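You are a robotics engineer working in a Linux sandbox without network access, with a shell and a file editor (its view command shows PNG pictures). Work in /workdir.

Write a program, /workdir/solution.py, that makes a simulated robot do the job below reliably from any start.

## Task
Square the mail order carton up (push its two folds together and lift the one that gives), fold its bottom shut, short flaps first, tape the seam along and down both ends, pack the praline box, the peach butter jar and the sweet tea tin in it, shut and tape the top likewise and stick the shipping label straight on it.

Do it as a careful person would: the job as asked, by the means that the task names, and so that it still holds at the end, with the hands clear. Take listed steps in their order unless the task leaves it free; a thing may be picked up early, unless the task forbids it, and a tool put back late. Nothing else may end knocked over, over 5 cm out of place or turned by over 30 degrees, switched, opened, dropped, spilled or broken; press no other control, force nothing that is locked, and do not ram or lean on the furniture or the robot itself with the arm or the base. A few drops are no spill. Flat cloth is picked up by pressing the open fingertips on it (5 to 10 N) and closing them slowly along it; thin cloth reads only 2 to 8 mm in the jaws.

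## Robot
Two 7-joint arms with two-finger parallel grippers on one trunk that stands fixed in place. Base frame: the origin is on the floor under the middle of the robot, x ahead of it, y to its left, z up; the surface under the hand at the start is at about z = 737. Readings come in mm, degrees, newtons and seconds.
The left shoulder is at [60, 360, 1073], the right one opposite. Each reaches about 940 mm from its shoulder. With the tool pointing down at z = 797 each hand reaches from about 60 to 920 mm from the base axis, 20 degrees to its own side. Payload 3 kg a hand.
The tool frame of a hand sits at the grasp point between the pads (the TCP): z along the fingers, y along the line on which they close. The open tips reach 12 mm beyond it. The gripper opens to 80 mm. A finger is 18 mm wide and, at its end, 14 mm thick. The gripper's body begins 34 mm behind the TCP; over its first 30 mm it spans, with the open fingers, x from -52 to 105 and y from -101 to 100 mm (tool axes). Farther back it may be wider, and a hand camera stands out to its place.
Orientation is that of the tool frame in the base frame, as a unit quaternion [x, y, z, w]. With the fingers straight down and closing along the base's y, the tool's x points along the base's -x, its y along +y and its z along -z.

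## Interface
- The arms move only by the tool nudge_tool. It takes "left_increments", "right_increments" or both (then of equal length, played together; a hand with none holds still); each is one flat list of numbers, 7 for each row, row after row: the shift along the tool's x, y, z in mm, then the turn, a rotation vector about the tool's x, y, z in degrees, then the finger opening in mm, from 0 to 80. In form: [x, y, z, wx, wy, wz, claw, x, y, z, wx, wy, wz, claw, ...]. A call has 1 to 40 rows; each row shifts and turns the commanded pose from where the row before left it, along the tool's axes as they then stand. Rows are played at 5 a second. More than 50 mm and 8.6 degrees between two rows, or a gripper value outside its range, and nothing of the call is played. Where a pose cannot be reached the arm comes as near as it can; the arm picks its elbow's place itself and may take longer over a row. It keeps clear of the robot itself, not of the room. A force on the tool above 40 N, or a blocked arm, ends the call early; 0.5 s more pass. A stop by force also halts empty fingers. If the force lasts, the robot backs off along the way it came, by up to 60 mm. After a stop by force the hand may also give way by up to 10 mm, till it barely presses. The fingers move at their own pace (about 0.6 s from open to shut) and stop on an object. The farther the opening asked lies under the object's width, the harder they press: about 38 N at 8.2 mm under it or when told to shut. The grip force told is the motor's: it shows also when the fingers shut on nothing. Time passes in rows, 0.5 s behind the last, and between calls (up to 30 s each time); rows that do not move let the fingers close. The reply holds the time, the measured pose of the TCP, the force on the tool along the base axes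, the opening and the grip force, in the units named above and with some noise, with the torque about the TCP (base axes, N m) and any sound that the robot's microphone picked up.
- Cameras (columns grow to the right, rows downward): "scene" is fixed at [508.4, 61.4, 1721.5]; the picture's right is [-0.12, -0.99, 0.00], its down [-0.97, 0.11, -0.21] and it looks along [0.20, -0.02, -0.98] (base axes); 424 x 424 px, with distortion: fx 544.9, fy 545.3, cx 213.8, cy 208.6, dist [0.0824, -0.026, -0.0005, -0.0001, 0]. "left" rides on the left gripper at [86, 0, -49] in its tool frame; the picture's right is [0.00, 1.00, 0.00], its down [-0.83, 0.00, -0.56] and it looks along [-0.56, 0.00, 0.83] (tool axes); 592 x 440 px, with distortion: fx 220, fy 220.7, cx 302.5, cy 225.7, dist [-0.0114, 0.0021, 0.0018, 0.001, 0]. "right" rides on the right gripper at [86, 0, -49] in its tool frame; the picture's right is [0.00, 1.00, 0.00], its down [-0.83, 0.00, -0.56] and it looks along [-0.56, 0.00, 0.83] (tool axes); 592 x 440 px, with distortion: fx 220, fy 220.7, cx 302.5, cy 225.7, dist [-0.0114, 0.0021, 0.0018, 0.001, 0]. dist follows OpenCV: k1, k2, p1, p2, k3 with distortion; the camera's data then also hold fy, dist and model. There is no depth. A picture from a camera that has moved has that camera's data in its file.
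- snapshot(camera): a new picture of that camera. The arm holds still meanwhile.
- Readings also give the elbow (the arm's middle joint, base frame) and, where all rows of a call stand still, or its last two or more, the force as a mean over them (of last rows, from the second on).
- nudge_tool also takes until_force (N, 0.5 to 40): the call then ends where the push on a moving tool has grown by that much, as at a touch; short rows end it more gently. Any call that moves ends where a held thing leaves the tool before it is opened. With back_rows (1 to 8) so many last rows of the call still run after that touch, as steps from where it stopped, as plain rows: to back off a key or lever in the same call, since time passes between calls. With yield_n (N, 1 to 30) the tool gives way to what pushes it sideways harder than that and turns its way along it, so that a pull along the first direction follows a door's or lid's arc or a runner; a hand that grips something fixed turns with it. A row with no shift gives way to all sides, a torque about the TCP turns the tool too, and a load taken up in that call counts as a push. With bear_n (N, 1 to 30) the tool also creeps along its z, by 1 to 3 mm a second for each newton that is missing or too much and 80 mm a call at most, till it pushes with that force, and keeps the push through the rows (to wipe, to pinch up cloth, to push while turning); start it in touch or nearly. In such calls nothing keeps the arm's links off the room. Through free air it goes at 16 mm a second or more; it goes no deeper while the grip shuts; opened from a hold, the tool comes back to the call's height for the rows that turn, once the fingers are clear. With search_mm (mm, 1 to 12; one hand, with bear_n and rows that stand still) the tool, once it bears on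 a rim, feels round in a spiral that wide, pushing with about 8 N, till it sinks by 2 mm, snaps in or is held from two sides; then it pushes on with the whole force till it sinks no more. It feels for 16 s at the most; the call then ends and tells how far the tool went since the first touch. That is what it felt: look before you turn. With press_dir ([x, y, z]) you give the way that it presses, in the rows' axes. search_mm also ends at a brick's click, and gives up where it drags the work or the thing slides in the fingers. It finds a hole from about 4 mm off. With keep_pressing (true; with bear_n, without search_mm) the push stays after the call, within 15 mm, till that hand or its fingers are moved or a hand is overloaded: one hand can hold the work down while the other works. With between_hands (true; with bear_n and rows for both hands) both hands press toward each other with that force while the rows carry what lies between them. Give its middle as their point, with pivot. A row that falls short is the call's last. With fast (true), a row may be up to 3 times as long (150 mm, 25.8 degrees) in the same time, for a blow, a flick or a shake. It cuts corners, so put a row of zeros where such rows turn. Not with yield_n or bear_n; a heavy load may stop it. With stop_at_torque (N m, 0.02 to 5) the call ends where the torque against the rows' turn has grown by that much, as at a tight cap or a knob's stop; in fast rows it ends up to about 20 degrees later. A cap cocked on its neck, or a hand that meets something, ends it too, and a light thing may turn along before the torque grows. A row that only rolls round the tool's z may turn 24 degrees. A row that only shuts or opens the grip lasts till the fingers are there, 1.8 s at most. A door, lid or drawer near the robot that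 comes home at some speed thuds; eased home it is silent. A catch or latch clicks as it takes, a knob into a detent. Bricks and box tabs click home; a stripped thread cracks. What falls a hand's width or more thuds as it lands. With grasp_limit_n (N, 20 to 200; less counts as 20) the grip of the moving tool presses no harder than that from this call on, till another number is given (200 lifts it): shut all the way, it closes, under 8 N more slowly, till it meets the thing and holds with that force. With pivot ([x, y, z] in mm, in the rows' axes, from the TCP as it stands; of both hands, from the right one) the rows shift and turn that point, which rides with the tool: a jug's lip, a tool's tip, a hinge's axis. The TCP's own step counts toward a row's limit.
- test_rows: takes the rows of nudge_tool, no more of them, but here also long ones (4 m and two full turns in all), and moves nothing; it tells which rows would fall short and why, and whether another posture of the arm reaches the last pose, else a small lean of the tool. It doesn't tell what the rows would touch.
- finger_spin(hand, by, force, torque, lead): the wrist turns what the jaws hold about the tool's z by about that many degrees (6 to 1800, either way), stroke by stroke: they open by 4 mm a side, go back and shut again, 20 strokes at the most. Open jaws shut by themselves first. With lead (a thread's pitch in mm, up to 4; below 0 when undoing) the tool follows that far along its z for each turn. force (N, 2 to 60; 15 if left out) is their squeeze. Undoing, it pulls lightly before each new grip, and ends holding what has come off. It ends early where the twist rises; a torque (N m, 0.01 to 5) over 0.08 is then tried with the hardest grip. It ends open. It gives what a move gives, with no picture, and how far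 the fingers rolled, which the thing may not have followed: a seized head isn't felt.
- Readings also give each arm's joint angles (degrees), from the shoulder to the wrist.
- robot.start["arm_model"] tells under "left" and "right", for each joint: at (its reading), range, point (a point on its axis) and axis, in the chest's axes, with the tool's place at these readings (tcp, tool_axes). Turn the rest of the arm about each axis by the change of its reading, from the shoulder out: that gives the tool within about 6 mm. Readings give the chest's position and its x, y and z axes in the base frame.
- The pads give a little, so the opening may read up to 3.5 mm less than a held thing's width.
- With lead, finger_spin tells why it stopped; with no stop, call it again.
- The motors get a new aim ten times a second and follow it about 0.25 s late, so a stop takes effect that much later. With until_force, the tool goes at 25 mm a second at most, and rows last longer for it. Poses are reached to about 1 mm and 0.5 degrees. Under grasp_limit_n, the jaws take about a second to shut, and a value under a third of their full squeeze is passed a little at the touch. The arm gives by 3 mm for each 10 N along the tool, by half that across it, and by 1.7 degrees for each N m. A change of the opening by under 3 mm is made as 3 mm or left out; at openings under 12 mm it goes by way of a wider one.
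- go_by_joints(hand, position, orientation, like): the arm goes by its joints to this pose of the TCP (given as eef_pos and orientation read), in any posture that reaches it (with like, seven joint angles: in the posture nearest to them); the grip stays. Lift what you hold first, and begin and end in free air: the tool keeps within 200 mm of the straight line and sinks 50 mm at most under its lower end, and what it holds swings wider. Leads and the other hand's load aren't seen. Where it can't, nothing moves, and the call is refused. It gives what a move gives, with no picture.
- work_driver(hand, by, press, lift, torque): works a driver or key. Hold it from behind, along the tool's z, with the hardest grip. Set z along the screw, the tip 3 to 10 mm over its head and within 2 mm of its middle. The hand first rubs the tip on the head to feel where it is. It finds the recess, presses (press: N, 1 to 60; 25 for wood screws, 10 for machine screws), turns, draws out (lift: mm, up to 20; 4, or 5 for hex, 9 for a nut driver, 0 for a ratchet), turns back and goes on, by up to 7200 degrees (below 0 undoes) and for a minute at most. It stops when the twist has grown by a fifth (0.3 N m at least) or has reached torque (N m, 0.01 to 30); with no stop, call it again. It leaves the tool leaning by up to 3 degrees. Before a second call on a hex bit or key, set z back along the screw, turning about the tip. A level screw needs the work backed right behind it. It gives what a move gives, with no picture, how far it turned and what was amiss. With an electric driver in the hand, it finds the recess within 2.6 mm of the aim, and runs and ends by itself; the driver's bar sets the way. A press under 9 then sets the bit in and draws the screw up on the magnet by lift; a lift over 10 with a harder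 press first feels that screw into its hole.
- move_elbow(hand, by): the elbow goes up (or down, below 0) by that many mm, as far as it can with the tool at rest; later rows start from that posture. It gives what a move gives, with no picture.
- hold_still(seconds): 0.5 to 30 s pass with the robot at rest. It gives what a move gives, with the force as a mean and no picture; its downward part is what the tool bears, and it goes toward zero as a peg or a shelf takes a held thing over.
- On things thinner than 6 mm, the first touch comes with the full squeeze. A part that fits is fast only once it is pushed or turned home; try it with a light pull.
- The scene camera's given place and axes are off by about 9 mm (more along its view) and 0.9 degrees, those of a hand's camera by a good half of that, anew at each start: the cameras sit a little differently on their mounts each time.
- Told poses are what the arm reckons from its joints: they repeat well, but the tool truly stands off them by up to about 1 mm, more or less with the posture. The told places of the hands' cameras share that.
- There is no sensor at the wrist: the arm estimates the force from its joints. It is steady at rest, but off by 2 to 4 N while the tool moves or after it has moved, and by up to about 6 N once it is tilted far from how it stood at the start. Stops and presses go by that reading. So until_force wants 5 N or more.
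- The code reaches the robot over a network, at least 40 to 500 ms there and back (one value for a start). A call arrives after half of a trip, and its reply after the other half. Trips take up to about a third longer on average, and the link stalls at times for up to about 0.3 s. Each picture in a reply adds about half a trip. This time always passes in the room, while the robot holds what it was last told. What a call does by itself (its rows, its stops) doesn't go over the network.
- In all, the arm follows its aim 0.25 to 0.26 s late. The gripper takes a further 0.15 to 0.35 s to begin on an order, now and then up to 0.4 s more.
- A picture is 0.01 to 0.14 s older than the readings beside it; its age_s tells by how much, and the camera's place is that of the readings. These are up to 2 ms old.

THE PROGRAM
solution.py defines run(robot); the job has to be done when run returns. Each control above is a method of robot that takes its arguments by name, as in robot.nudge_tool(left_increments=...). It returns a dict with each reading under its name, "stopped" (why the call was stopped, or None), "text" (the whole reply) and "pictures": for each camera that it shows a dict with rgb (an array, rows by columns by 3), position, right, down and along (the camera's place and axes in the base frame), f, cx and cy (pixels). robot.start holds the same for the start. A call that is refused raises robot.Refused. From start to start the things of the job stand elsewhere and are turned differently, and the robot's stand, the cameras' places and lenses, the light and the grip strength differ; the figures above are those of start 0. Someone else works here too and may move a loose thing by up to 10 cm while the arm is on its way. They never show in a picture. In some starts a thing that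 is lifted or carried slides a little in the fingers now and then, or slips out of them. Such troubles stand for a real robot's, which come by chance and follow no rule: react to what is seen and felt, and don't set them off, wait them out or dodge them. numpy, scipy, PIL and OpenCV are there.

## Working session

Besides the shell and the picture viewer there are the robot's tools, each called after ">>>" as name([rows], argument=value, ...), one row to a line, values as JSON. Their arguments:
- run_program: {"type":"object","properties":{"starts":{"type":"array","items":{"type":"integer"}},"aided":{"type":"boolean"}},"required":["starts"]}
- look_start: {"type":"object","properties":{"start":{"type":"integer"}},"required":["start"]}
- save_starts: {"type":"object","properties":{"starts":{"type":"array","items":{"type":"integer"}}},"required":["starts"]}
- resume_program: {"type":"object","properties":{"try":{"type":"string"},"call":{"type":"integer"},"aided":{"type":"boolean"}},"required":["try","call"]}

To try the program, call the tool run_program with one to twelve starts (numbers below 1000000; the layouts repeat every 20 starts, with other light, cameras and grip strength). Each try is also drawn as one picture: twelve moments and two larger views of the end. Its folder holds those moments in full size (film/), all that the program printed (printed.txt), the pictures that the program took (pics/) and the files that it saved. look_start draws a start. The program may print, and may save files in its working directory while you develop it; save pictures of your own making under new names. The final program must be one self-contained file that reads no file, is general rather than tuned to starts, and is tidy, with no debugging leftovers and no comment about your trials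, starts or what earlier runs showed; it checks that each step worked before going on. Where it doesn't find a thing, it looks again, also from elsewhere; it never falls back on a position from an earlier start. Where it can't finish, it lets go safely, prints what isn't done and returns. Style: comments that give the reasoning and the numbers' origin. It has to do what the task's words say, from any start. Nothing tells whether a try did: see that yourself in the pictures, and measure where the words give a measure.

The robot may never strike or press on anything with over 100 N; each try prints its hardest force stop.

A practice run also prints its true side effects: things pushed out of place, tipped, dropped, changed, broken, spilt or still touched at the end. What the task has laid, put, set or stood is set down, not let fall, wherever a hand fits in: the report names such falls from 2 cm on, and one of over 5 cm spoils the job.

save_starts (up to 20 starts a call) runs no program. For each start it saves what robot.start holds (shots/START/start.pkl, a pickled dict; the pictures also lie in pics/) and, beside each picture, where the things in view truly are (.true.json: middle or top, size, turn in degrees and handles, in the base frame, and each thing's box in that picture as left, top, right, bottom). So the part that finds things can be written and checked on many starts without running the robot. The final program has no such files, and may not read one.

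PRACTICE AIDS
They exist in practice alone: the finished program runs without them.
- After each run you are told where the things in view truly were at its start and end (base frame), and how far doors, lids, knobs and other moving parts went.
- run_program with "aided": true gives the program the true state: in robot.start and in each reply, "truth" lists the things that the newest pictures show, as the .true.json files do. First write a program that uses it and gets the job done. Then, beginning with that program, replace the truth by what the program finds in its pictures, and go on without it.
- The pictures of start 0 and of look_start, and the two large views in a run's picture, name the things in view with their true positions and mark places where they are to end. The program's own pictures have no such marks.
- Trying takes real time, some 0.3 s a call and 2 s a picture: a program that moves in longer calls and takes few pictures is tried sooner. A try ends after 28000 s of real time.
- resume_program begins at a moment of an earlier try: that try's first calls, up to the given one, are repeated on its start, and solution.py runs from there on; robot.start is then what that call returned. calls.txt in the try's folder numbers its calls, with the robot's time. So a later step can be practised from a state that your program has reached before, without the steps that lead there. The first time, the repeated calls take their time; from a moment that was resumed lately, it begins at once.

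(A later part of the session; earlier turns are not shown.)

View /workdir/tmp/a.png

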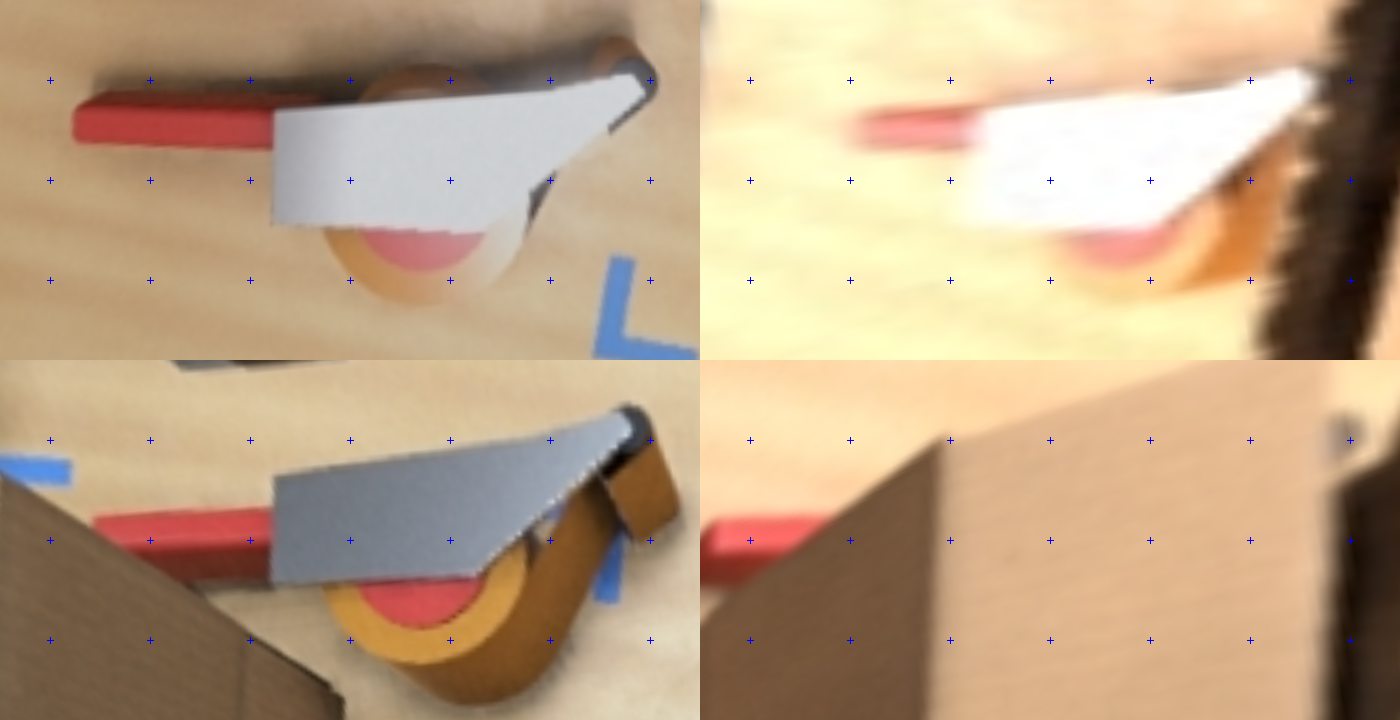

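```bash
cd /workdir && wc -l prog/*.py && cat prog/10_geometry.py && cat prog/30_vision.py
```

```text
   180 prog/10_geometry.py
   220 prog/20_arms.py
   297 prog/30_vision.py
   288 prog/35_things.py
  1090 prog/40_job.py
    51 prog/90_run.py
   133 prog/dev.py
  2259 total
"""Put up a flat mail order carton, tape its bottom, pack three goods, tape its top and label it.

Seeing. Only the hand cameras are used: they get close, and they are calibrated against each
other at the outset. Each thing is found by fitting its outline to the pictures' edges. The
"support" of a fit runs from 0 (clutter) to 1 (every edge shows sharply); each least support in
the code is a half to two thirds of what that thing scores in plain view.

Pressing. The force reading is off by up to 6 N, but the arms are springs of about 1.8 N a mm.
So a push is given as the depth by which a pose lies inside the work, and is felt as the lag
of the hand behind that pose.

Numbers. Those of the hand and the arm come from the robot's description and its arm model,
those of the things from calibrated pictures. Every pose is laid out from these, in the frame
of a thing as it was last seen. Poses named "halfway" only lead a hand round the carton and
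set which way its wrist turns. The number after a path is its pace in mm a row: 2 to 5 in
contact, 10 to 20 near things, more in free air.

Each step checks its result. After a mishap the hands let go safely, the table is looked at
anew and the step is done again; if that does not help, run() says what is left undone.
"""
import contextlib
import functools
import itertools
import re
from collections import namedtuple

import cv2
import numpy as np
from scipy.optimize import least_squares, minimize
from scipy.spatial.transform import Rotation

# ======================================================================================
# Geometry (mm, degrees, newtons; base frame unless said otherwise)
# ======================================================================================

LEFT, RIGHT = 1, -1                     # a hand is named by the sign of its side
BOTH = (LEFT, RIGHT)
NAME = {LEFT: "left", RIGHT: "right"}
UP = np.array([0.0, 0.0, 1.0])


class Trouble(Exception):
    """A step did not work out; the text says what is amiss."""


class Unreachable(Trouble):
    """A hand fell short of its pose."""


def cos(degrees):
    return np.cos(np.radians(degrees))


def sin(degrees):
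    return np.sin(np.radians(degrees))


def unit(v):
    return np.asarray(v, float) / np.linalg.norm(v, axis=-1, keepdims=True)


def wrap(angle, period=360):
    """The equivalent angle nearest to zero."""
    return (angle + period / 2) % period - period / 2


def heading(yaw):
    return np.array([cos(yaw), sin(yaw), 0.0])


def slanting(toward, degrees):
    """The direction that is so far off straight down, toward a level direction."""
    return toward * sin(degrees) - UP * cos(degrees)


def turn(axis, degrees):
    return Rotation.from_rotvec(unit(axis) * degrees, degrees=True).as_matrix()


def axes(z, x):
    """The tool orientation with the fingers along z and the camera on the side of x."""
    z = unit(z)
    x = unit(x - z * (x @ z))
    return np.column_stack([x, np.cross(z, x), z])


def steps(start, end, most):
    """Even steps from start to end, both included, none longer than most."""
    return np.linspace(start, end, int(np.ceil(abs(end - start) / most)) + 1)


class Pose(namedtuple("Pose", "p R opening", defaults=[None])):
    """A TCP position and orientation, with the finger opening (None leaves it as it is)."""

    def moved(self, shift):
        return self._replace(p=self.p + shift)

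    def raised(self, height):
        return self.moved(height * UP)

    def backed(self, distance):
        return self.moved(-distance * self.R[:, 2])

    def opened(self, opening):
        return self._replace(opening=opening)

    def turn_to(self, other):
        return Rotation.from_matrix(self.R.T @ other.R).as_rotvec(degrees=True)

    def toward(self, other, fraction):
        turned = Rotation.from_rotvec(fraction * self.turn_to(other), degrees=True).as_matrix()
        opening = self.opening if other.opening is None else other.opening
        return Pose(self.p + fraction * (other.p - self.p), self.R @ turned, opening)


class Place:
    """A level frame on the table. Calling it turns local coordinates into a base point."""

    def __init__(self, origin, yaw):
        self.origin, self.yaw = np.array(origin, float), float(yaw)
        self.ex, self.ey = heading(yaw), heading(yaw + 90)
        self.R = np.column_stack([self.ex, self.ey, UP])

    def __call__(self, x, y, z):
        return self.origin + self.R @ [x, y, z]

    def local(self, points):
        return (points - self.origin) @ self.R

    def distance(self, other):
        return np.linalg.norm(other.origin - self.origin)

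    def shifted(self, x, y, yaw=0):
        return Place(self(x, y, 0), self.yaw + yaw)

    def toward(self, other, fraction):
        origin = self.origin + fraction * (other.origin - self.origin)
        return Place(origin, self.yaw + fraction * (other.yaw - self.yaw))

    def pose(self, local):
        """A pose given in this frame, in the base frame."""
        return Pose(self(*local.p), self.R @ local.R, local.opening)


class Block(namedtuple("Block", "centre R half")):
    """A cuboid: an obstacle for the hands and for the line of sight."""

    def posed(self, origin, R):
        return Block(origin + R @ self.centre, R @ self.R, self.half)

    def gap(self, points):
        """The least distance of the points from the block; negative if one is inside."""
        beyond = abs((points - self.centre) @ self.R) - self.half
        return (np.linalg.norm(np.maximum(beyond, 0), axis=-1) + np.minimum(beyond.max(-1), 0)).min(-1)

    def hides(self, points, eye):
        """For each point, whether the line from it to the eye passes through the block."""
        start, ray = (points - self.centre) @ self.R, (eye - points) @ self.R + 1e-9
        a, b = ((s * (self.half - 0.3) - start) / ray for s in BOTH)    # its own edges stay visible
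        return np.maximum(np.minimum(a, b).max(-1), 0) < np.maximum(a, b).min(-1)

    def edges(self):
        corners = np.array(list(itertools.product(BOTH, repeat=3)))
        return [self.centre + np.array(pair) * self.half @ self.R.T
                for pair in itertools.combinations(corners, 2) if np.sum(pair[0] != pair[1]) == 1]

    def skin(self):
        """Points on its surface, about 12 mm apart."""
        grid = np.array(list(itertools.product(*(steps(-1, 1, 12 / h) for h in self.half))))
        return self.centre + grid[abs(grid).max(1) == 1] * self.half @ self.R.T


def clearance(points, solids):
    return min(solid.gap(points) for solid in solids)


def block(xs, ys, zs):
    """The upright block that spans these three ranges."""
    low, high = np.sort(np.array([xs, ys, zs], float)).T
    return Block((low + high) / 2, np.eye(3), (high - low) / 2)


# ======================================================================================
# Pictures: camera model, self-calibration, and how well a picture supports an outline
# ======================================================================================

MOVED_BY = 112                          # others may move a thing by 100 mm; a little is added


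def hull_corners(xs, ys, zs):
    return np.array(list(itertools.product(xs, ys, zs)), float)


class View:
    """One picture of a hand camera, with the hand's own fingers masked out."""

    def __init__(self, picture, hand, tool, mount):
        self.rgb, self.hand, self.tool = np.ascontiguousarray(picture["rgb"], np.uint8), hand, tool
        self.told_position = np.array(picture["position"], float)
        self.told_axes = np.column_stack([picture[k] for k in ("right", "down", "along")])
        self.focal = np.array([picture["f"], picture.get("fy", picture["f"])])
        self.middle = np.array([picture["cx"], picture["cy"]])
        self.dist = picture.get("dist", np.zeros(5))
        self.set_mount(mount)
        self.prepare()

    def set_mount(self, mount):
        """mount: the camera's true offset from its told pose, a shift and a turn in its axes."""
        self.position = self.told_position + self.told_axes @ mount[:3]
        self.axes = self.told_axes @ Rotation.from_rotvec(mount[3:], degrees=True).as_matrix()

    def pixels(self, points):
        d = (points - self.position) @ self.axes
        depth = np.maximum(d[..., 2], 1e-3)
        x, y = np.clip(d[..., 0] / depth, -2.5, 2.5), np.clip(d[..., 1] / depth, -2.5, 2.5)
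        k1, k2, p1, p2, k3 = self.dist
        r = x * x + y * y
        bent = [x * k + 2 * p1 * x * y + p2 * (r + 2 * x * x),
                y * k + p1 * (r + 2 * y * y) + 2 * p2 * x * y]
        return np.stack(bent, -1) * self.focal + self.middle

    def prepare(self):
        """Make the mask of free pixels and the edge fields.

        An edge field holds the gradient's direction as a doubled angle, with a length that
        saturates at 1. An outline then scores about 1 on a true edge of either polarity,
        however faint, and about 0 on clutter. The wide field serves to search, the narrow
        one to refine."""
        self.free = np.ones(self.rgb.shape[:2], np.float32)
        half = self.tool.opening / 2
        parts = [hull_corners((-22, 22), (-70, 70), (-34, -32))]
        for s in BOTH:
            parts.append(np.vstack([hull_corners((-11, 11), (s * (half - 2), s * (half + 17)), [14]),
                                    hull_corners((-13, 13), (s * (half - 2), s * (half + 29)), [-30])]))
        for part in parts:
            outline = np.int32(self.pixels(self.tool.p + part @ self.tool.R.T))
            cv2.fillConvexPoly(self.free, cv2.convexHull(outline), 0)
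        # Card and table differ more in hue than in brightness, so colour counts double.
        lab = cv2.cvtColor(self.rgb.astype(np.float32) / 255, cv2.COLOR_RGB2Lab) * np.float32([1, 2, 2])
        lab = cv2.GaussianBlur(lab, (0, 0), 0.8)
        gx, gy = (cv2.Scharr(lab, -1, i, 1 - i, scale=1 / 32) for i in (1, 0))
        doubled = np.dstack([(gy * gy - gx * gx).sum(2), -(2 * gx * gy).sum(2)]) * self.free[..., None]
        energy = (gx * gx + gy * gy).sum(2)
        grain = 1.0 + 3 * np.percentile(energy, 25)
        self.wide = cv2.GaussianBlur(doubled / (energy + grain)[..., None], (0, 0), 1.0)
        self.narrow = doubled / (cv2.dilate(energy, np.ones((3, 3))) + grain)[..., None]

    def sample(self, image, points):
        """The image's values where these points show; zero outside the picture."""
        return self.sample_pixels(image, self.pixels(points))

    @staticmethod
    def sample_pixels(image, uv):
        rows = np.float32(uv).reshape(-1, uv.shape[-2], 2)
        return cv2.remap(image, rows, None, cv2.INTER_LINEAR).reshape(uv.shape[:-1] + image.shape[2:])

    def support(self, points, tangents, narrow=False):
        """How much the picture shows an edge along each tangent at each point (-1 to 1)."""
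        uv = self.pixels(points)
        du, dv = np.moveaxis(self.pixels(points + tangents) - uv, -1, 0)
        field = self.sample_pixels(self.narrow if narrow else self.wide, uv)
        return (field[..., 0] * (du * du - dv * dv) + field[..., 1] * 2 * du * dv) / (du * du + dv * dv + 1e-9)

    def sees(self, points, blocks=()):
        """Which points lie in the picture, hidden neither by the fingers nor by the blocks."""
        seen = self.sample(self.free, points) > 0.99
        for solid in blocks:
            seen &= ~solid.hides(points, self.position)
        return seen

    def tint(self, colour):
        """The mask of the pixels that have this colour."""
        hue, saturation, value = cv2.split(cv2.cvtColor(self.rgb.astype(np.float32) / 255, cv2.COLOR_RGB2HSV))
        return np.float32(colour(hue, saturation, value)) * self.free


# Colours by hue (degrees), saturation and value. Table and card lie near hue 33.
def green(h, s, v):
    return (h > 110) & (h < 190) & (s > 0.15)


def red(h, s, v):
    return (abs(wrap(h)) < 14) & (s > 0.3)


def gold(h, s, v):
    return (h > 41) & (h < 70) & (s > 0.4)


def grey(h, s, v):
    return s < 0.2


def wood(h, s, v):
    return (h > 22) & (h < 48) & (s > 0.15) & (v > 0.4)


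def table_grid(xs, ys, z):
    x, y = np.meshgrid(xs, ys)
    return np.stack([x, y, np.full_like(x, z)], -1)


def landmarks(view, table_z):
    """SIFT points of the picture laid flat on the table, where level things look the same
    from every side. Gives their rays (camera axes), descriptors, angles and sizes."""
    span = np.arange(-450, 450, 1.25)       # a cell is about a pixel at the survey's distance
    grid = table_grid(700 + span, 0.6 * view.position[1] + span, table_z)
    flat = cv2.cvtColor(view.sample(view.rgb, grid), cv2.COLOR_RGB2GRAY)
    mask = np.uint8(view.sample(cv2.erode(view.free, np.ones((15, 15)), borderValue=0), grid))
    sift = cv2.SIFT_create(contrastThreshold=0.02, enable_precise_upscale=True)
    keys, descriptors = sift.detectAndCompute(flat, mask)
    if len(keys) < 2:
        return None
    points = grid[0, 0] + 1.25 * np.array([[*k.pt, 0] for k in keys])
    return (unit((points - view.position) @ view.axes), descriptors,
            np.array([k.angle for k in keys]), np.array([k.size for k in keys]))


def ray_miss(a, b, rays_a, rays_b):
    """By how many pixels paired rays of two views miss each other, and how far out they pass."""
    da, db, base = rays_a @ a.axes.T, rays_b @ b.axes.T, b.position - a.position
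    normal = np.cross(da, db)
    square = (normal * normal).sum(1) + 1e-12
    far_a, far_b = ((np.cross(base, d) * normal).sum(1) / square for d in (db, da))
    return a.focal[0] * (normal @ base) / np.sqrt(square) / np.hypot(far_a, far_b), np.minimum(far_a, far_b)


def calibrate(views, table_z):
    """Find how the hand cameras really sit on their mounts (they are off by about 5 mm and
    0.5 degrees): so that the rays to the same landmark meet. Gives the mounts, or None if fewer
    than ten landmarks for each of the twelve unknowns agree with them."""
    spread = np.tile([5, 5, 5, 0.5, 0.5, 0.5], 2)
    marked = [(view, marks) for view in views if (marks := landmarks(view, table_z))]
    pairs = []
    for (a, marks_a), (b, marks_b) in itertools.combinations(marked, 2):
        (rays_a, keys_a, angles_a, sizes), (rays_b, keys_b, angles_b, _) = marks_a, marks_b
        matches = [(m.queryIdx, m.trainIdx) for m, second in cv2.BFMatcher().knnMatch(keys_a, keys_b, k=2)
                   if m.distance < 0.8 * second.distance]
        i, j = np.array(matches, int).reshape(-1, 2).T
        miss, distance = ray_miss(a, b, rays_a[i], rays_b[j])
        # A true match misses by no more than the mounts' error, is not on the hand itself, and
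        # lies the same way round on the table in both views.
        good = (abs(miss) < 12) & (distance > 120) & (abs(wrap(angles_a[i] - angles_b[j])) < 25)
        pairs.append((a, b, rays_a[i[good]], rays_b[j[good]], 1 / np.hypot(1, sizes[i[good]] / 6)))

    def misses(x):
        for view in views:
            view.set_mount(x[:6] if view.hand == LEFT else x[6:])
        return np.concatenate([0.2 * x / spread] + [ray_miss(*pair)[0] * weight for *pair, weight in pairs])

    x = np.zeros(12)
    for pixels in (3, 1, 0.3):
        x = least_squares(misses, x, loss="cauchy", f_scale=pixels, x_scale=spread).x
    agreeing = np.sum(abs(misses(x)) < 0.6)
    for view in views:
        view.prepare()
    return {LEFT: x[:6], RIGHT: x[6:]} if agreeing > 120 else None


class Figure(namedtuple("Figure", "points tangents blocks")):
    """Points along the edges of a thing, the edges' directions, and the blocks that hide them."""

    def posed(self, origin, R):
        return Figure(origin + self.points @ R.T, self.tangents @ R.T, [b.posed(origin, R) for b in self.blocks])


def figure(lines, blocks=(), spacing=4):
    """The figure whose edges are these polylines."""
    points, tangents = [], []
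    for line in lines:
        for a, b in itertools.pairwise(np.array(line, float)):
            n = max(1, round(np.linalg.norm(b - a) / spacing))
            points += [a + (i + 0.5) / n * (b - a) for i in range(n)]
            tangents += [unit(b - a)] * n
    return Figure(np.array(points), np.array(tangents), list(blocks))


def joined(parts):
    points, tangents, blocks = zip(*parts)
    return Figure(np.vstack(points), np.vstack(tangents), sum(blocks, []))


def rectangle(x0, x1, y0, y1, z):
    return [(x0, y0, z), (x1, y0, z), (x1, y1, z), (x0, y1, z), (x0, y0, z)]


def circle(x, y, z, radius):
    return [(x + radius * cos(a), y + radius * sin(a), z) for a in steps(0, 360, 250 / radius)]


def refine(views, model, start, stride):
    """Adjust the parameters of model(parameters) -> Figure until its edges lie on those of
    the pictures; stride is each one's first step. Gives them, and the edges' mean support."""
    x = np.array(start, float)
    for narrow, scale in ((False, 1.0), (True, 0.4)):
        points, _, blocks = model(x)
        seen = [view.sees(points, blocks) for view in views]
        count = sum(map(np.sum, seen)) + 5

        def cost(parameters):
            p, t, _ = model(parameters)
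            return -sum(view.support(p, t, narrow) @ s for view, s in zip(views, seen)) / count

        simplex = np.vstack([x, x + scale * np.diag(stride)])
        fit = minimize(cost, x, method="Nelder-Mead", options=dict(initial_simplex=simplex, xatol=0.05, fatol=1))
        x = fit.x
    return x, -fit.fun


class Shape:
    """The look of a rigid thing that rests on the table, in its own frame.

    outline: polylines of its top, about at one height; yaws: the turns at which it is sought;
    tints: (colour, points) for points that show in that colour from most sides; whole: the
    figure with all its edges."""

    def __init__(self, outline, yaws, tints=(), whole=None):
        self.top, self.whole = figure(outline, spacing=2.5), whole or figure(outline)
        self.yaws, self.tints = yaws, tints

    def search(self, views, table_z, near):
        """Correlate the outline, at every turn, with the pictures' edges laid onto the plane of
        the top (only edges at that height agree between views), and likewise the colours."""
        cell = 2.5
        if near is None:                # all that the arms reach
            xs, ys, allowed = np.arange(440, 1080, cell), np.arange(-780, 700, cell), True
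        else:
            span = MOVED_BY + np.linalg.norm(self.top.points[:, :2], axis=1).max()
            xs, ys = (middle + np.arange(-span, span, cell) for middle in near.origin[:2])
            allowed = np.hypot(xs - near.origin[0], ys[:, None] - near.origin[1]) < MOVED_BY

        def mean_over_views(z, read):
            grid = table_grid(xs, ys, table_z + z)
            total, weights = 0, 0.1 * len(views)
            for view in views:
                # Beyond 400 mm a pixel gets coarser than a cell, and the view counts less.
                nearness = np.minimum(1, 400 / np.linalg.norm(grid - view.position, axis=2))
                weight = view.sample(view.free, grid) * nearness ** 4
                total, weights = total + read(view, grid) * weight, weights + weight
            return np.float32(total / weights)

        def tinted(colour, z):
            return mean_over_views(z, lambda view, grid: view.sample(view.tint(colour), grid))

        def correlate(image, points, weights):
            reach = int(abs(points[:, :2]).max() / cell) + 1
            kernel = np.zeros((2 * reach + 1, 2 * reach + 1), np.float32)
            column, row = np.int32(np.round(points[:, :2] / cell) + reach).T
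            np.add.at(kernel, (row, column), weights / len(points))
            return cv2.filter2D(image, -1, kernel, borderType=cv2.BORDER_CONSTANT)

        ways = np.array([heading(a) for a in (0, 45, 90, 135)])[:, None, None]
        along = mean_over_views(np.median(self.top.points[:, 2]), lambda view, grid: view.support(grid, ways))
        tints = [(tinted(colour, spots[0, 2]), spots) for colour, spots in self.tints]
        found = []
        for yaw in self.yaws:
            R = turn(UP, yaw)
            points, (tx, ty, _) = self.top.points @ R.T, R @ self.top.tangents.T
            score = (correlate(along[0] - along[2], points, tx * tx - ty * ty)
                     + correlate(along[1] - along[3], points, 2 * tx * ty)) / 2
            for image, spots in tints:
                score += 0.5 * correlate(image, spots @ R.T, 1 / len(tints))
            row, column = np.unravel_index((score * allowed).argmax(), score.shape)
            found.append((score[row, column], xs[column], ys[row], yaw))
        return max(found)[1:]

    def find(self, views, table_z, near=None, free_height=False):
        """Where the thing is, on the whole table or near its last place, and how well it matches."""
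        def place(x):
            return Place([x[0], x[1], x[3] if free_height else table_z], x[2])

        starts = [self.search(views, table_z, near)] + ([(*near.origin[:2], near.yaw)] if near else [])
        x, support = max((refine(views, lambda x: self.whole.posed(place(x).origin, place(x).R),
                                 [*start, table_z][:3 + free_height], [2, 2, 1.5, 3][:3 + free_height])
                          for start in starts), key=lambda fit: fit[1])
        return place(x), support
```

```bash
cd /workdir && sed -n 1,135p prog/35_things.py && cat prog/20_arms.py
```

```text
# ======================================================================================
# The things of the job (sizes as measured in calibrated pictures)
# ======================================================================================

def patch(x0, x1, y0, y1, z):
    return table_grid(steps(x0, x1, 5), steps(y0, y1, 5), z).reshape(-1, 3)


def standing(length, width, height):
    return block((-length / 2, length / 2), (-width / 2, width / 2), (0, height))


class Thing:
    """Something on the table: how it looks, the room it takes, what the fingers read when they
    hold it, and where it was last seen."""

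    def __init__(self, name, shape, bodies, width, least_support):
        self.name, self.shape, self.bodies = name, shape, bodies
        self.width, self.least_support = width, least_support
        self.size = 2 * bodies[0].half
        self.place = None

    def solids(self, place=None):
        place = place or self.place
        return [body.posed(place.origin, place.R) for body in self.bodies]

    def gap(self, solids, place=None):
        """How far it is from the nearest of the solids, where it is or at another place."""
        return clearance(self.solids(place)[0].skin(), solids)


def praline_box():
    body = standing(95, 50, 40)
    shape = Shape([rectangle(-47.5, 47.5, -25, 25, 40)], np.arange(0, 180, 4.5),
                  [(green, patch(-40, 40, -18, 18, 35))], figure(body.edges(), [body]))
    return Thing("praline box", shape, [body], width=47, least_support=0.35)


def tea_tin():
    can, lid = standing(47.2, 47.2, 58), block((-24.7, 24.7), (-24.7, 24.7), (58, 65))
    shape = Shape([rectangle(-24.7, 24.7, -24.7, 24.7, 65)], np.arange(0, 90, 4.5),
                  [(red, patch(-20, 20, -20, 20, 15)), (gold, patch(-20, 20, -20, 20, 65))],
                  figure(can.edges() + lid.edges(), [can, lid]))
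    return Thing("sweet tea tin", shape, [standing(51, 51, 67)], width=47, least_support=0.3)


def butter_jar():
    shape = Shape([circle(0, 0, 65, 21.5)], [0], [(gold, patch(-14, 14, -14, 14, 65))])
    return Thing("peach butter jar", shape, [standing(50, 50, 66)], width=47, least_support=0.4)


def tape_gun():
    """It lies on its side: x runs from the handle over the roll to the roller."""
    shape = Shape([circle(37.3, 9.1, 53.6, 53.8), circle(37.3, 9.1, 53.6, 37.5), circle(142.3, -50.8, 54.8, 11.8),
                   rectangle(-150, -24, -27, -7, 45)], np.arange(-90, 91, 2),
                  [(red, patch(-145, -30, -24, -10, 40)), (red, patch(15, 60, -14, 32, 53))])
    bodies = [block((-17, 91), (-45, 63), (0, 58)), block((-153, -17), (-28, -6), (0, 47)),
              block((91, 155), (-63, -20), (0, 58))]       # roll, handle, nose
    return Thing("tape gun", shape, bodies, width=22, least_support=0.4)


ROLLER = np.array([142.3, -50.8, 29.0])     # the roller's axle in the middle of the tape, in the gun's frame


def roller_offset(view, middle, across):
    """How far the gun's roller (24 mm thick, 52 mm wide) shows aside of and above this point,
    and the support of that fit. Its outline is its two rims and its lower side."""
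    ray = unit(middle - view.position)
    below = unit(np.cross(across, ray))
    arc = [12 * (below * cos(a) - ray * sin(a)) for a in steps(5, 110, 7)]
    points, tangents, _ = figure([[p + 26 * across for p in arc[::-1]] + [p - 26 * across for p in arc]], spacing=3)
    offsets = np.array(list(itertools.product(steps(-12, 30, 0.5), steps(-24, 12, 0.5))))
    support = view.support(middle + (offsets @ [across, UP])[:, None] + points, tangents, narrow=True).mean(1)
    return offsets[support.argmax()], support.max()


LABEL_FACE = patch(-45, 45, -28, 28, 0)     # points well inside the 104 x 68 mm label


def label_on_feeder():
    """x runs along the label, from its free end into the feeder."""
    shape = Shape([rectangle(-52, 52, -34, 34, 75), [(-20, -59, 74), (87, -59, 74), (87, 59, 74), (-20, 59, 74)]],
                  np.arange(-75, 76, 3), [(grey, LABEL_FACE + 75 * UP)])
    feeder, free_end = block((-29, 90), (-60, 60), (0, 75)), block((-53, -29), (-34, 34), (66, 76))
    return Thing("shipping label", shape, [feeder, free_end], width=0, least_support=0.4)


HANGING_LABEL = figure([[(-34, 0, 15), (-34, 0, 104), (34, 0, 104), (34, 0, 15)]])      # in the tool frame
STUCK_LABEL = Shape([rectangle(-52, 52, -34, 34, 0)], np.arange(-90, 90, 3), [(grey, LABEL_FACE)])

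# The flat carton: x runs along its folds, away from the robot. The slots between its flaps are
# its clearest marks and count twice.
FLAT_CARTON = Shape([[(-120, 170, 8), (120, 170, 8), (120, 30, 13), (120, -170, 11),
                      (-120, -170, 11), (-120, 30, 13), (-120, 170, 8)]]
                    + 2 * [[(s * 52, y, 12), (s * 120, y, 12)] for s in BOTH for y in (28, 32)], np.arange(-45, 46))

# The table's front edge: wood behind it, none before it.
TABLE_EDGE = Shape([[(0, -300, 0), (0, 300, 0)]], np.arange(-16, 16.1, 0.8),
                   [(wood, patch(8, 18, -300, 300, 0)), (lambda *hsv: ~wood(*hsv), patch(-25, -15, -300, 300, 0))])


# ======================================================================================
# The opened carton. Standing, its x runs along the seam, away from the robot.
# ======================================================================================

HALF_LENGTH, HALF_WIDTH = 102, 71.7     # from its middle to the middle of the board
SKIN = 1.75                             # half the board's thickness
FLOOR = 4 * SKIN                        # two layers of flaps
END = HALF_LENGTH + SKIN                # the outer face of an end wall
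FLAP = 70                               # from a flap's hinge to its free edge
TUBE_LENGTH = 241                       # over the straight flaps at both ends
FLAT = 2                                # the angle between the walls of the folded carton
BOTTOM_UP, UPRIGHT = 172, 103           # height of the long flaps' hinges in the two stances
NEAR, FAR = "near", "far"               # the short flaps; the long ones are LEFT and RIGHT
FLAPS = (NEAR, FAR, LEFT, RIGHT)        # their angles: 0 upright, 90 shut, below 0 spread
FOLDED = 28                             # a flap that was pressed shut springs back to 40 or 50
SHUT = (90, 90, 90, 90)
SPREAD = (-55, 0, -66, -66)             # how they rest while the carton is packed


@functools.cache
def board(half_width, height, hinged):
    """A panel that stands on its y axis and faces x; a flap shows no edge at its hinge."""
    rim = [(-half_width, 0), (-half_width, height), (half_width, height), (half_width, 0)]
    lines = [[(x, y, z) for y, z in rim + ([] if hinged else rim[:1])] for x in (-SKIN, SKIN)]
    return figure(lines, [block((-SKIN, SKIN), (-half_width, half_width), (0, height))], 7)


def carton_parts(hinge, corner, angles=None):
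    """The figures of the four walls and, with angles, of the four upper flaps, about the
    carton's middle. corner is the angle between its walls: 90 when it is square."""
    across = HALF_WIDTH * heading(corner)
    sides = [(s * HALF_LENGTH * heading(0), corner - 90 * s, HALF_WIDTH, hinge - 2 * SKIN) for s in (-1, 1)]


# ======================================================================================
# The arms
# ======================================================================================

SHOULDER = np.array([60, 360, 1073])    # the left one
TIP = 12                                # the fingertips reach this far beyond the TCP
FINGER_HALF = 8.75                      # half a finger's width at its tip
CAMERA = np.array([86.0, 0.0, -49.0])   # a hand camera's place in its tool frame ...
CAMERA_SLANT = 34.2                     # ... and the angle between its view and the fingers
TOUCH = 10                              # a force that is safely above the error of the reading

# Two postures (the left arm's first six joints). Fingers that point forward would line up with
# the forearm under a high elbow, where the wrist locks; they need the elbow out at the side.
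ELBOW_UP = (0, 20, 0, 100, 0, 60)
ELBOW_OUT = (-45, 80, 88, 120, -78, 80)

# The hand's body in the tool frame: palm, its wider back, wrist, plug, camera and its bracket.
HAND_BODY = np.vstack([part.skin() for part in (
    block((-21, 21), (-101, 101), (-34, -55)), block((-31, 31), (-101, 101), (-55, -110)),
    block((-48, 48), (-48, 48), (-110, -200)), block((-52, -28), (-18, 18), (-48, -88)),
    block((72, 108), (-20, 20), (-44, -80)), block((28, 72), (-15, 15), (-60, -100)))])


@functools.cache
def finger_points(opening):
    """Points in the two fingers, which thicken from their tips to the palm, in the tool frame."""
    return np.array([(x * (FINGER_HALF + back / 26), side * (opening / 2 + y * (14 + 0.26 * back)), TIP - back)
                     for back in range(47) for side in BOTH for x in steps(-1, 1, 0.5) for y in steps(0, 1, 0.25)])


def hand_points(pose):
    return pose.p + np.vstack([HAND_BODY, finger_points(pose.opening)]) @ pose.R.T


def reach_left(hand, pose):
    """How far the arm is from being stretched. By the arm model the wrist's centre lies 210 mm
    behind the TCP and 88 mm off the tool's axis, and 719 mm from the shoulder at most."""
    arm, z = pose.backed(210).p - SHOULDER * [1, hand, 1], pose.R[:, 2]
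    return 719 - np.linalg.norm(arm - 88 * unit(arm - z * (arm @ z)))


def wrist_roll(hand, pose):
    """About how far the last joint is from the middle of its range (163 degrees either way),
    where the camera points outward and back."""
    arm = pose.backed(210).p - SHOULDER * [1, hand, 1]
    return wrap(hand * np.degrees(np.arctan2(pose.R[1, 0], pose.R[0, 0]) - np.arctan2(arm[1], arm[0])) - 125)


def ease(hand, pose, solids):
    """The least margin of a pose: clear of the solids, and within reach and the wrist's range.
    The last two are rough estimates and count half."""
    margin = min(reach_left(hand, pose), 163 - abs(wrist_roll(hand, pose))) / 2
    return min(margin, clearance(hand_points(pose), solids)) if margin > 0 else margin


def rolling_over(hand, start, end):
    """A path on which the wrist rolls within its range, even if the other way round is shorter."""
    middle = start.toward(end, 0.5)
    astray = (wrist_roll(hand, start) + wrist_roll(hand, end)) / 2 - wrist_roll(hand, middle)
    return [start, middle._replace(R=turn(UP, hand * astray) @ middle.R), end]


def tip_at(point, R, opening=0, edge=0):
    """The pose that brings the fingertips to a point: their middle (edge 0), their edge on the
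    camera's side (1) or their other edge (-1)."""
    return Pose(point - R @ [edge * FINGER_HALF, 0, TIP], R, opening)


def leaning(place, hand, lean, pitch=0, camera=1):
    """Fingers down, the wrist leaning to the hand's own side (lean) and toward the robot
    (pitch); the camera is on the outer side (1) or on the inner one (-1)."""
    side = hand * place.ey
    return turn(place.ey, -pitch) @ axes(slanting(-side, lean), camera * side)


def viewpoint(hand, target, azimuth, slant, distance):
    """The pose from which the hand's camera looks at the target. The azimuth of the camera runs
    from straight ahead (0) over the hand's own side to the robot (180); slant is off vertical."""
    out, tilt = heading(hand * azimuth), slant - CAMERA_SLANT
    R = axes(slanting(-out, tilt), out)
    return Pose(target + distance * (UP * cos(slant) + out * sin(slant)) - R @ CAMERA, R, 80)


class Arms:
    """Moves the hands through absolute poses, and keeps the newest readings."""

    def __init__(self, robot):
        self.robot, self.reply = robot, robot.start
        self.aim = {hand: self.pose(hand).opened(80) for hand in BOTH}     # the commanded poses
        self.mounts = {hand: np.zeros(6) for hand in BOTH}
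        self.held = {}                  # the width of what each hand holds
        self.heard = ""                 # the sounds since the last move began

    def read(self, hand, reading):
        return np.array(self.reply[f"{NAME[hand]}_{reading}"], float)

    def pose(self, hand):
        return Pose(self.read(hand, "eef_pos"), Rotation.from_quat(self.read(hand, "orientation")).as_matrix(),
                    float(self.read(hand, "grip_width")))

    def lag(self, hand):
        """How far a hand is pushed off its aim: about 1 mm for 1.8 N, and far steadier than the
        force reading."""
        return self.pose(hand).p - self.aim[hand].p

    def call(self, control, **arguments):
        """Make a call. Fingers that have closed to a third of what they held have lost it."""
        self.reply = getattr(self.robot, control)(**arguments)
        self.heard += str(self.reply.get("heard") or "")
        for hand, width in list(self.held.items()):
            lost = f"({NAME[hand]} hand): the held thing left" in str(self.reply["stopped"])
            if lost or self.pose(hand).opening < width / 3 - 0.5:
                del self.held[hand]
                self.resync()
                raise Trouble(f"it has slipped out of the {NAME[hand]} hand")

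    def resync(self, hands=BOTH):
        """Count further moves from where the hands really are."""
        self.aim = self.aim | {hand: self.pose(hand).opened(self.aim[hand].opening) for hand in hands}

    def waypoints(self, paths, step, spin):
        """Cut the hands' paths into rows of at most step mm and spin degrees, played in step."""
        paths = {hand: [path] if isinstance(path, Pose) else path for hand, path in paths.items()}
        ways = {hand: [self.aim[hand]] for hand in paths}
        for i in range(max(map(len, paths.values()))):
            legs = {hand: (ways[hand][-1], path[min(i, len(path) - 1)]) for hand, path in paths.items()}
            longest = max(max(np.linalg.norm(b.p - a.p) / step, np.linalg.norm(a.turn_to(b)) / spin)
                          for a, b in legs.values())
            n = int(longest - 1e-6) + 1
            for hand, (a, b) in legs.items():
                ways[hand] += [a.toward(b, (k + 1) / n) for k in range(n)]
        return {hand: way[1:] for hand, way in ways.items()}

    def rows(self, ways):
        """The arguments of nudge_tool that lead the hands through these poses."""
        return {f"{NAME[hand]}_increments": [float(v) for a, b in itertools.pairwise([self.aim[hand]] + way)
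                                             for v in (*((b.p - a.p) @ a.R), *a.turn_to(b), b.opening)]
                for hand, way in ways.items()}

    def move(self, paths, step=25, spin=8, **options):
        """Lead each hand through its pose or list of poses, by at most step mm and spin degrees
        a row (0.2 s). With until_force, tell whether something was touched."""
        ways, self.heard = self.waypoints(paths, step, spin), ""
        while left_over := max(map(len, ways.values())):
            played = min(left_over, 40)         # the most that one call takes
            rows = self.rows({hand: way[:played] for hand, way in ways.items()})
            aim = self.aim = self.aim | {hand: way[played - 1] for hand, way in ways.items()}
            self.call("nudge_tool", **rows, **options)
            if stopped := self.reply["stopped"]:
                self.resync()                   # a stop drops the commands of both hands
                if "left the tool" not in stopped:
                    if "until_force" in options:
                        return True
                    raise Trouble(stopped)
                # Shut fingers that come off a flap count as having lost it; the move goes on.
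                played = max(0, int(re.search(r"\d+", stopped)[0]) - 2)
                ways = {hand: [aim[hand]] * left_over for hand in BOTH} | ways
            for hand in ways:
                if any(key.startswith(f"{NAME[hand]} hand out of reach") for key in self.reply):
                    self.resync([hand])
                    raise Unreachable(f"the {NAME[hand]} hand cannot get there")
            ways = {hand: way[played:] for hand, way in ways.items()}
        return False

    def reaches(self, hand, path):
        answer = self.robot.test_rows(**self.rows(self.waypoints({hand: path}, 1000, 90)))
        return not any("fall short" in key for key in answer)

    def grip(self, hand, force, least, most):
        """Shut the fingers; tells whether they stop on something of the expected width."""
        self.move({hand: [self.aim[hand].opened(0)] * 3}, grasp_limit_n=force)
        if least < self.pose(hand).opening < most:
            self.held[hand] = self.pose(hand).opening
        return hand in self.held

    def release(self, hand, opening):
        self.held.pop(hand, None)
        self.move({hand: [self.aim[hand].opened(opening)] * 3})

    def press(self, hand, touching, depth):
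        """Bear down on what lies about at this pose, so that the arm gives by depth."""
        self.move({hand: touching.raised(-depth / 2)}, 3)
        self.move({hand: self.aim[hand].raised(self.lag(hand)[2] - depth)}, 3)

    def wait(self, seconds):
        self.call("hold_still", seconds=seconds)

    def settle(self, hands):
        """Let free hands come to rest, so that pictures are sharp and aims are true."""
        self.wait(0.5)
        self.resync(hands)

    def go_by_joints(self, hand, pose, posture):
        like = np.r_[np.multiply(posture, 3 * [hand, 1]), self.read(hand, "joint angles")[6]]
        self.call("go_by_joints", hand=NAME[hand], position=pose.p.tolist(), like=like.tolist(),
                  orientation=Rotation.from_matrix(pose.R).as_quat().tolist())
        self.resync([hand])

    def set_posture(self, hand, posture):
        """The elbow wanders off over many moves until joints meet their limits. Bring it back
        to this posture, if that can be done; the hand has to be in free air."""
        joints = hand * self.read(hand, "joint angles")
        if abs(joints[2] - posture[2]) > 25 or abs(joints[4] - posture[4]) > 110:
            with contextlib.suppress(self.robot.Refused):
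                self.go_by_joints(hand, self.aim[hand], posture)

    def picture(self, hand):
        picture = self.robot.snapshot(camera=NAME[hand])["pictures"][NAME[hand]]
        return View(picture, hand, self.pose(hand), self.mounts[hand])

    def look(self, paths):
        """Bring free hands to their viewpoints and take a picture with each."""
        if any(paths.values()):
            self.move(paths, 36, 8.4)
            for hand in paths:
                self.set_posture(hand, ELBOW_UP)
        self.settle(paths)
        return [self.picture(hand) for hand in paths]
```

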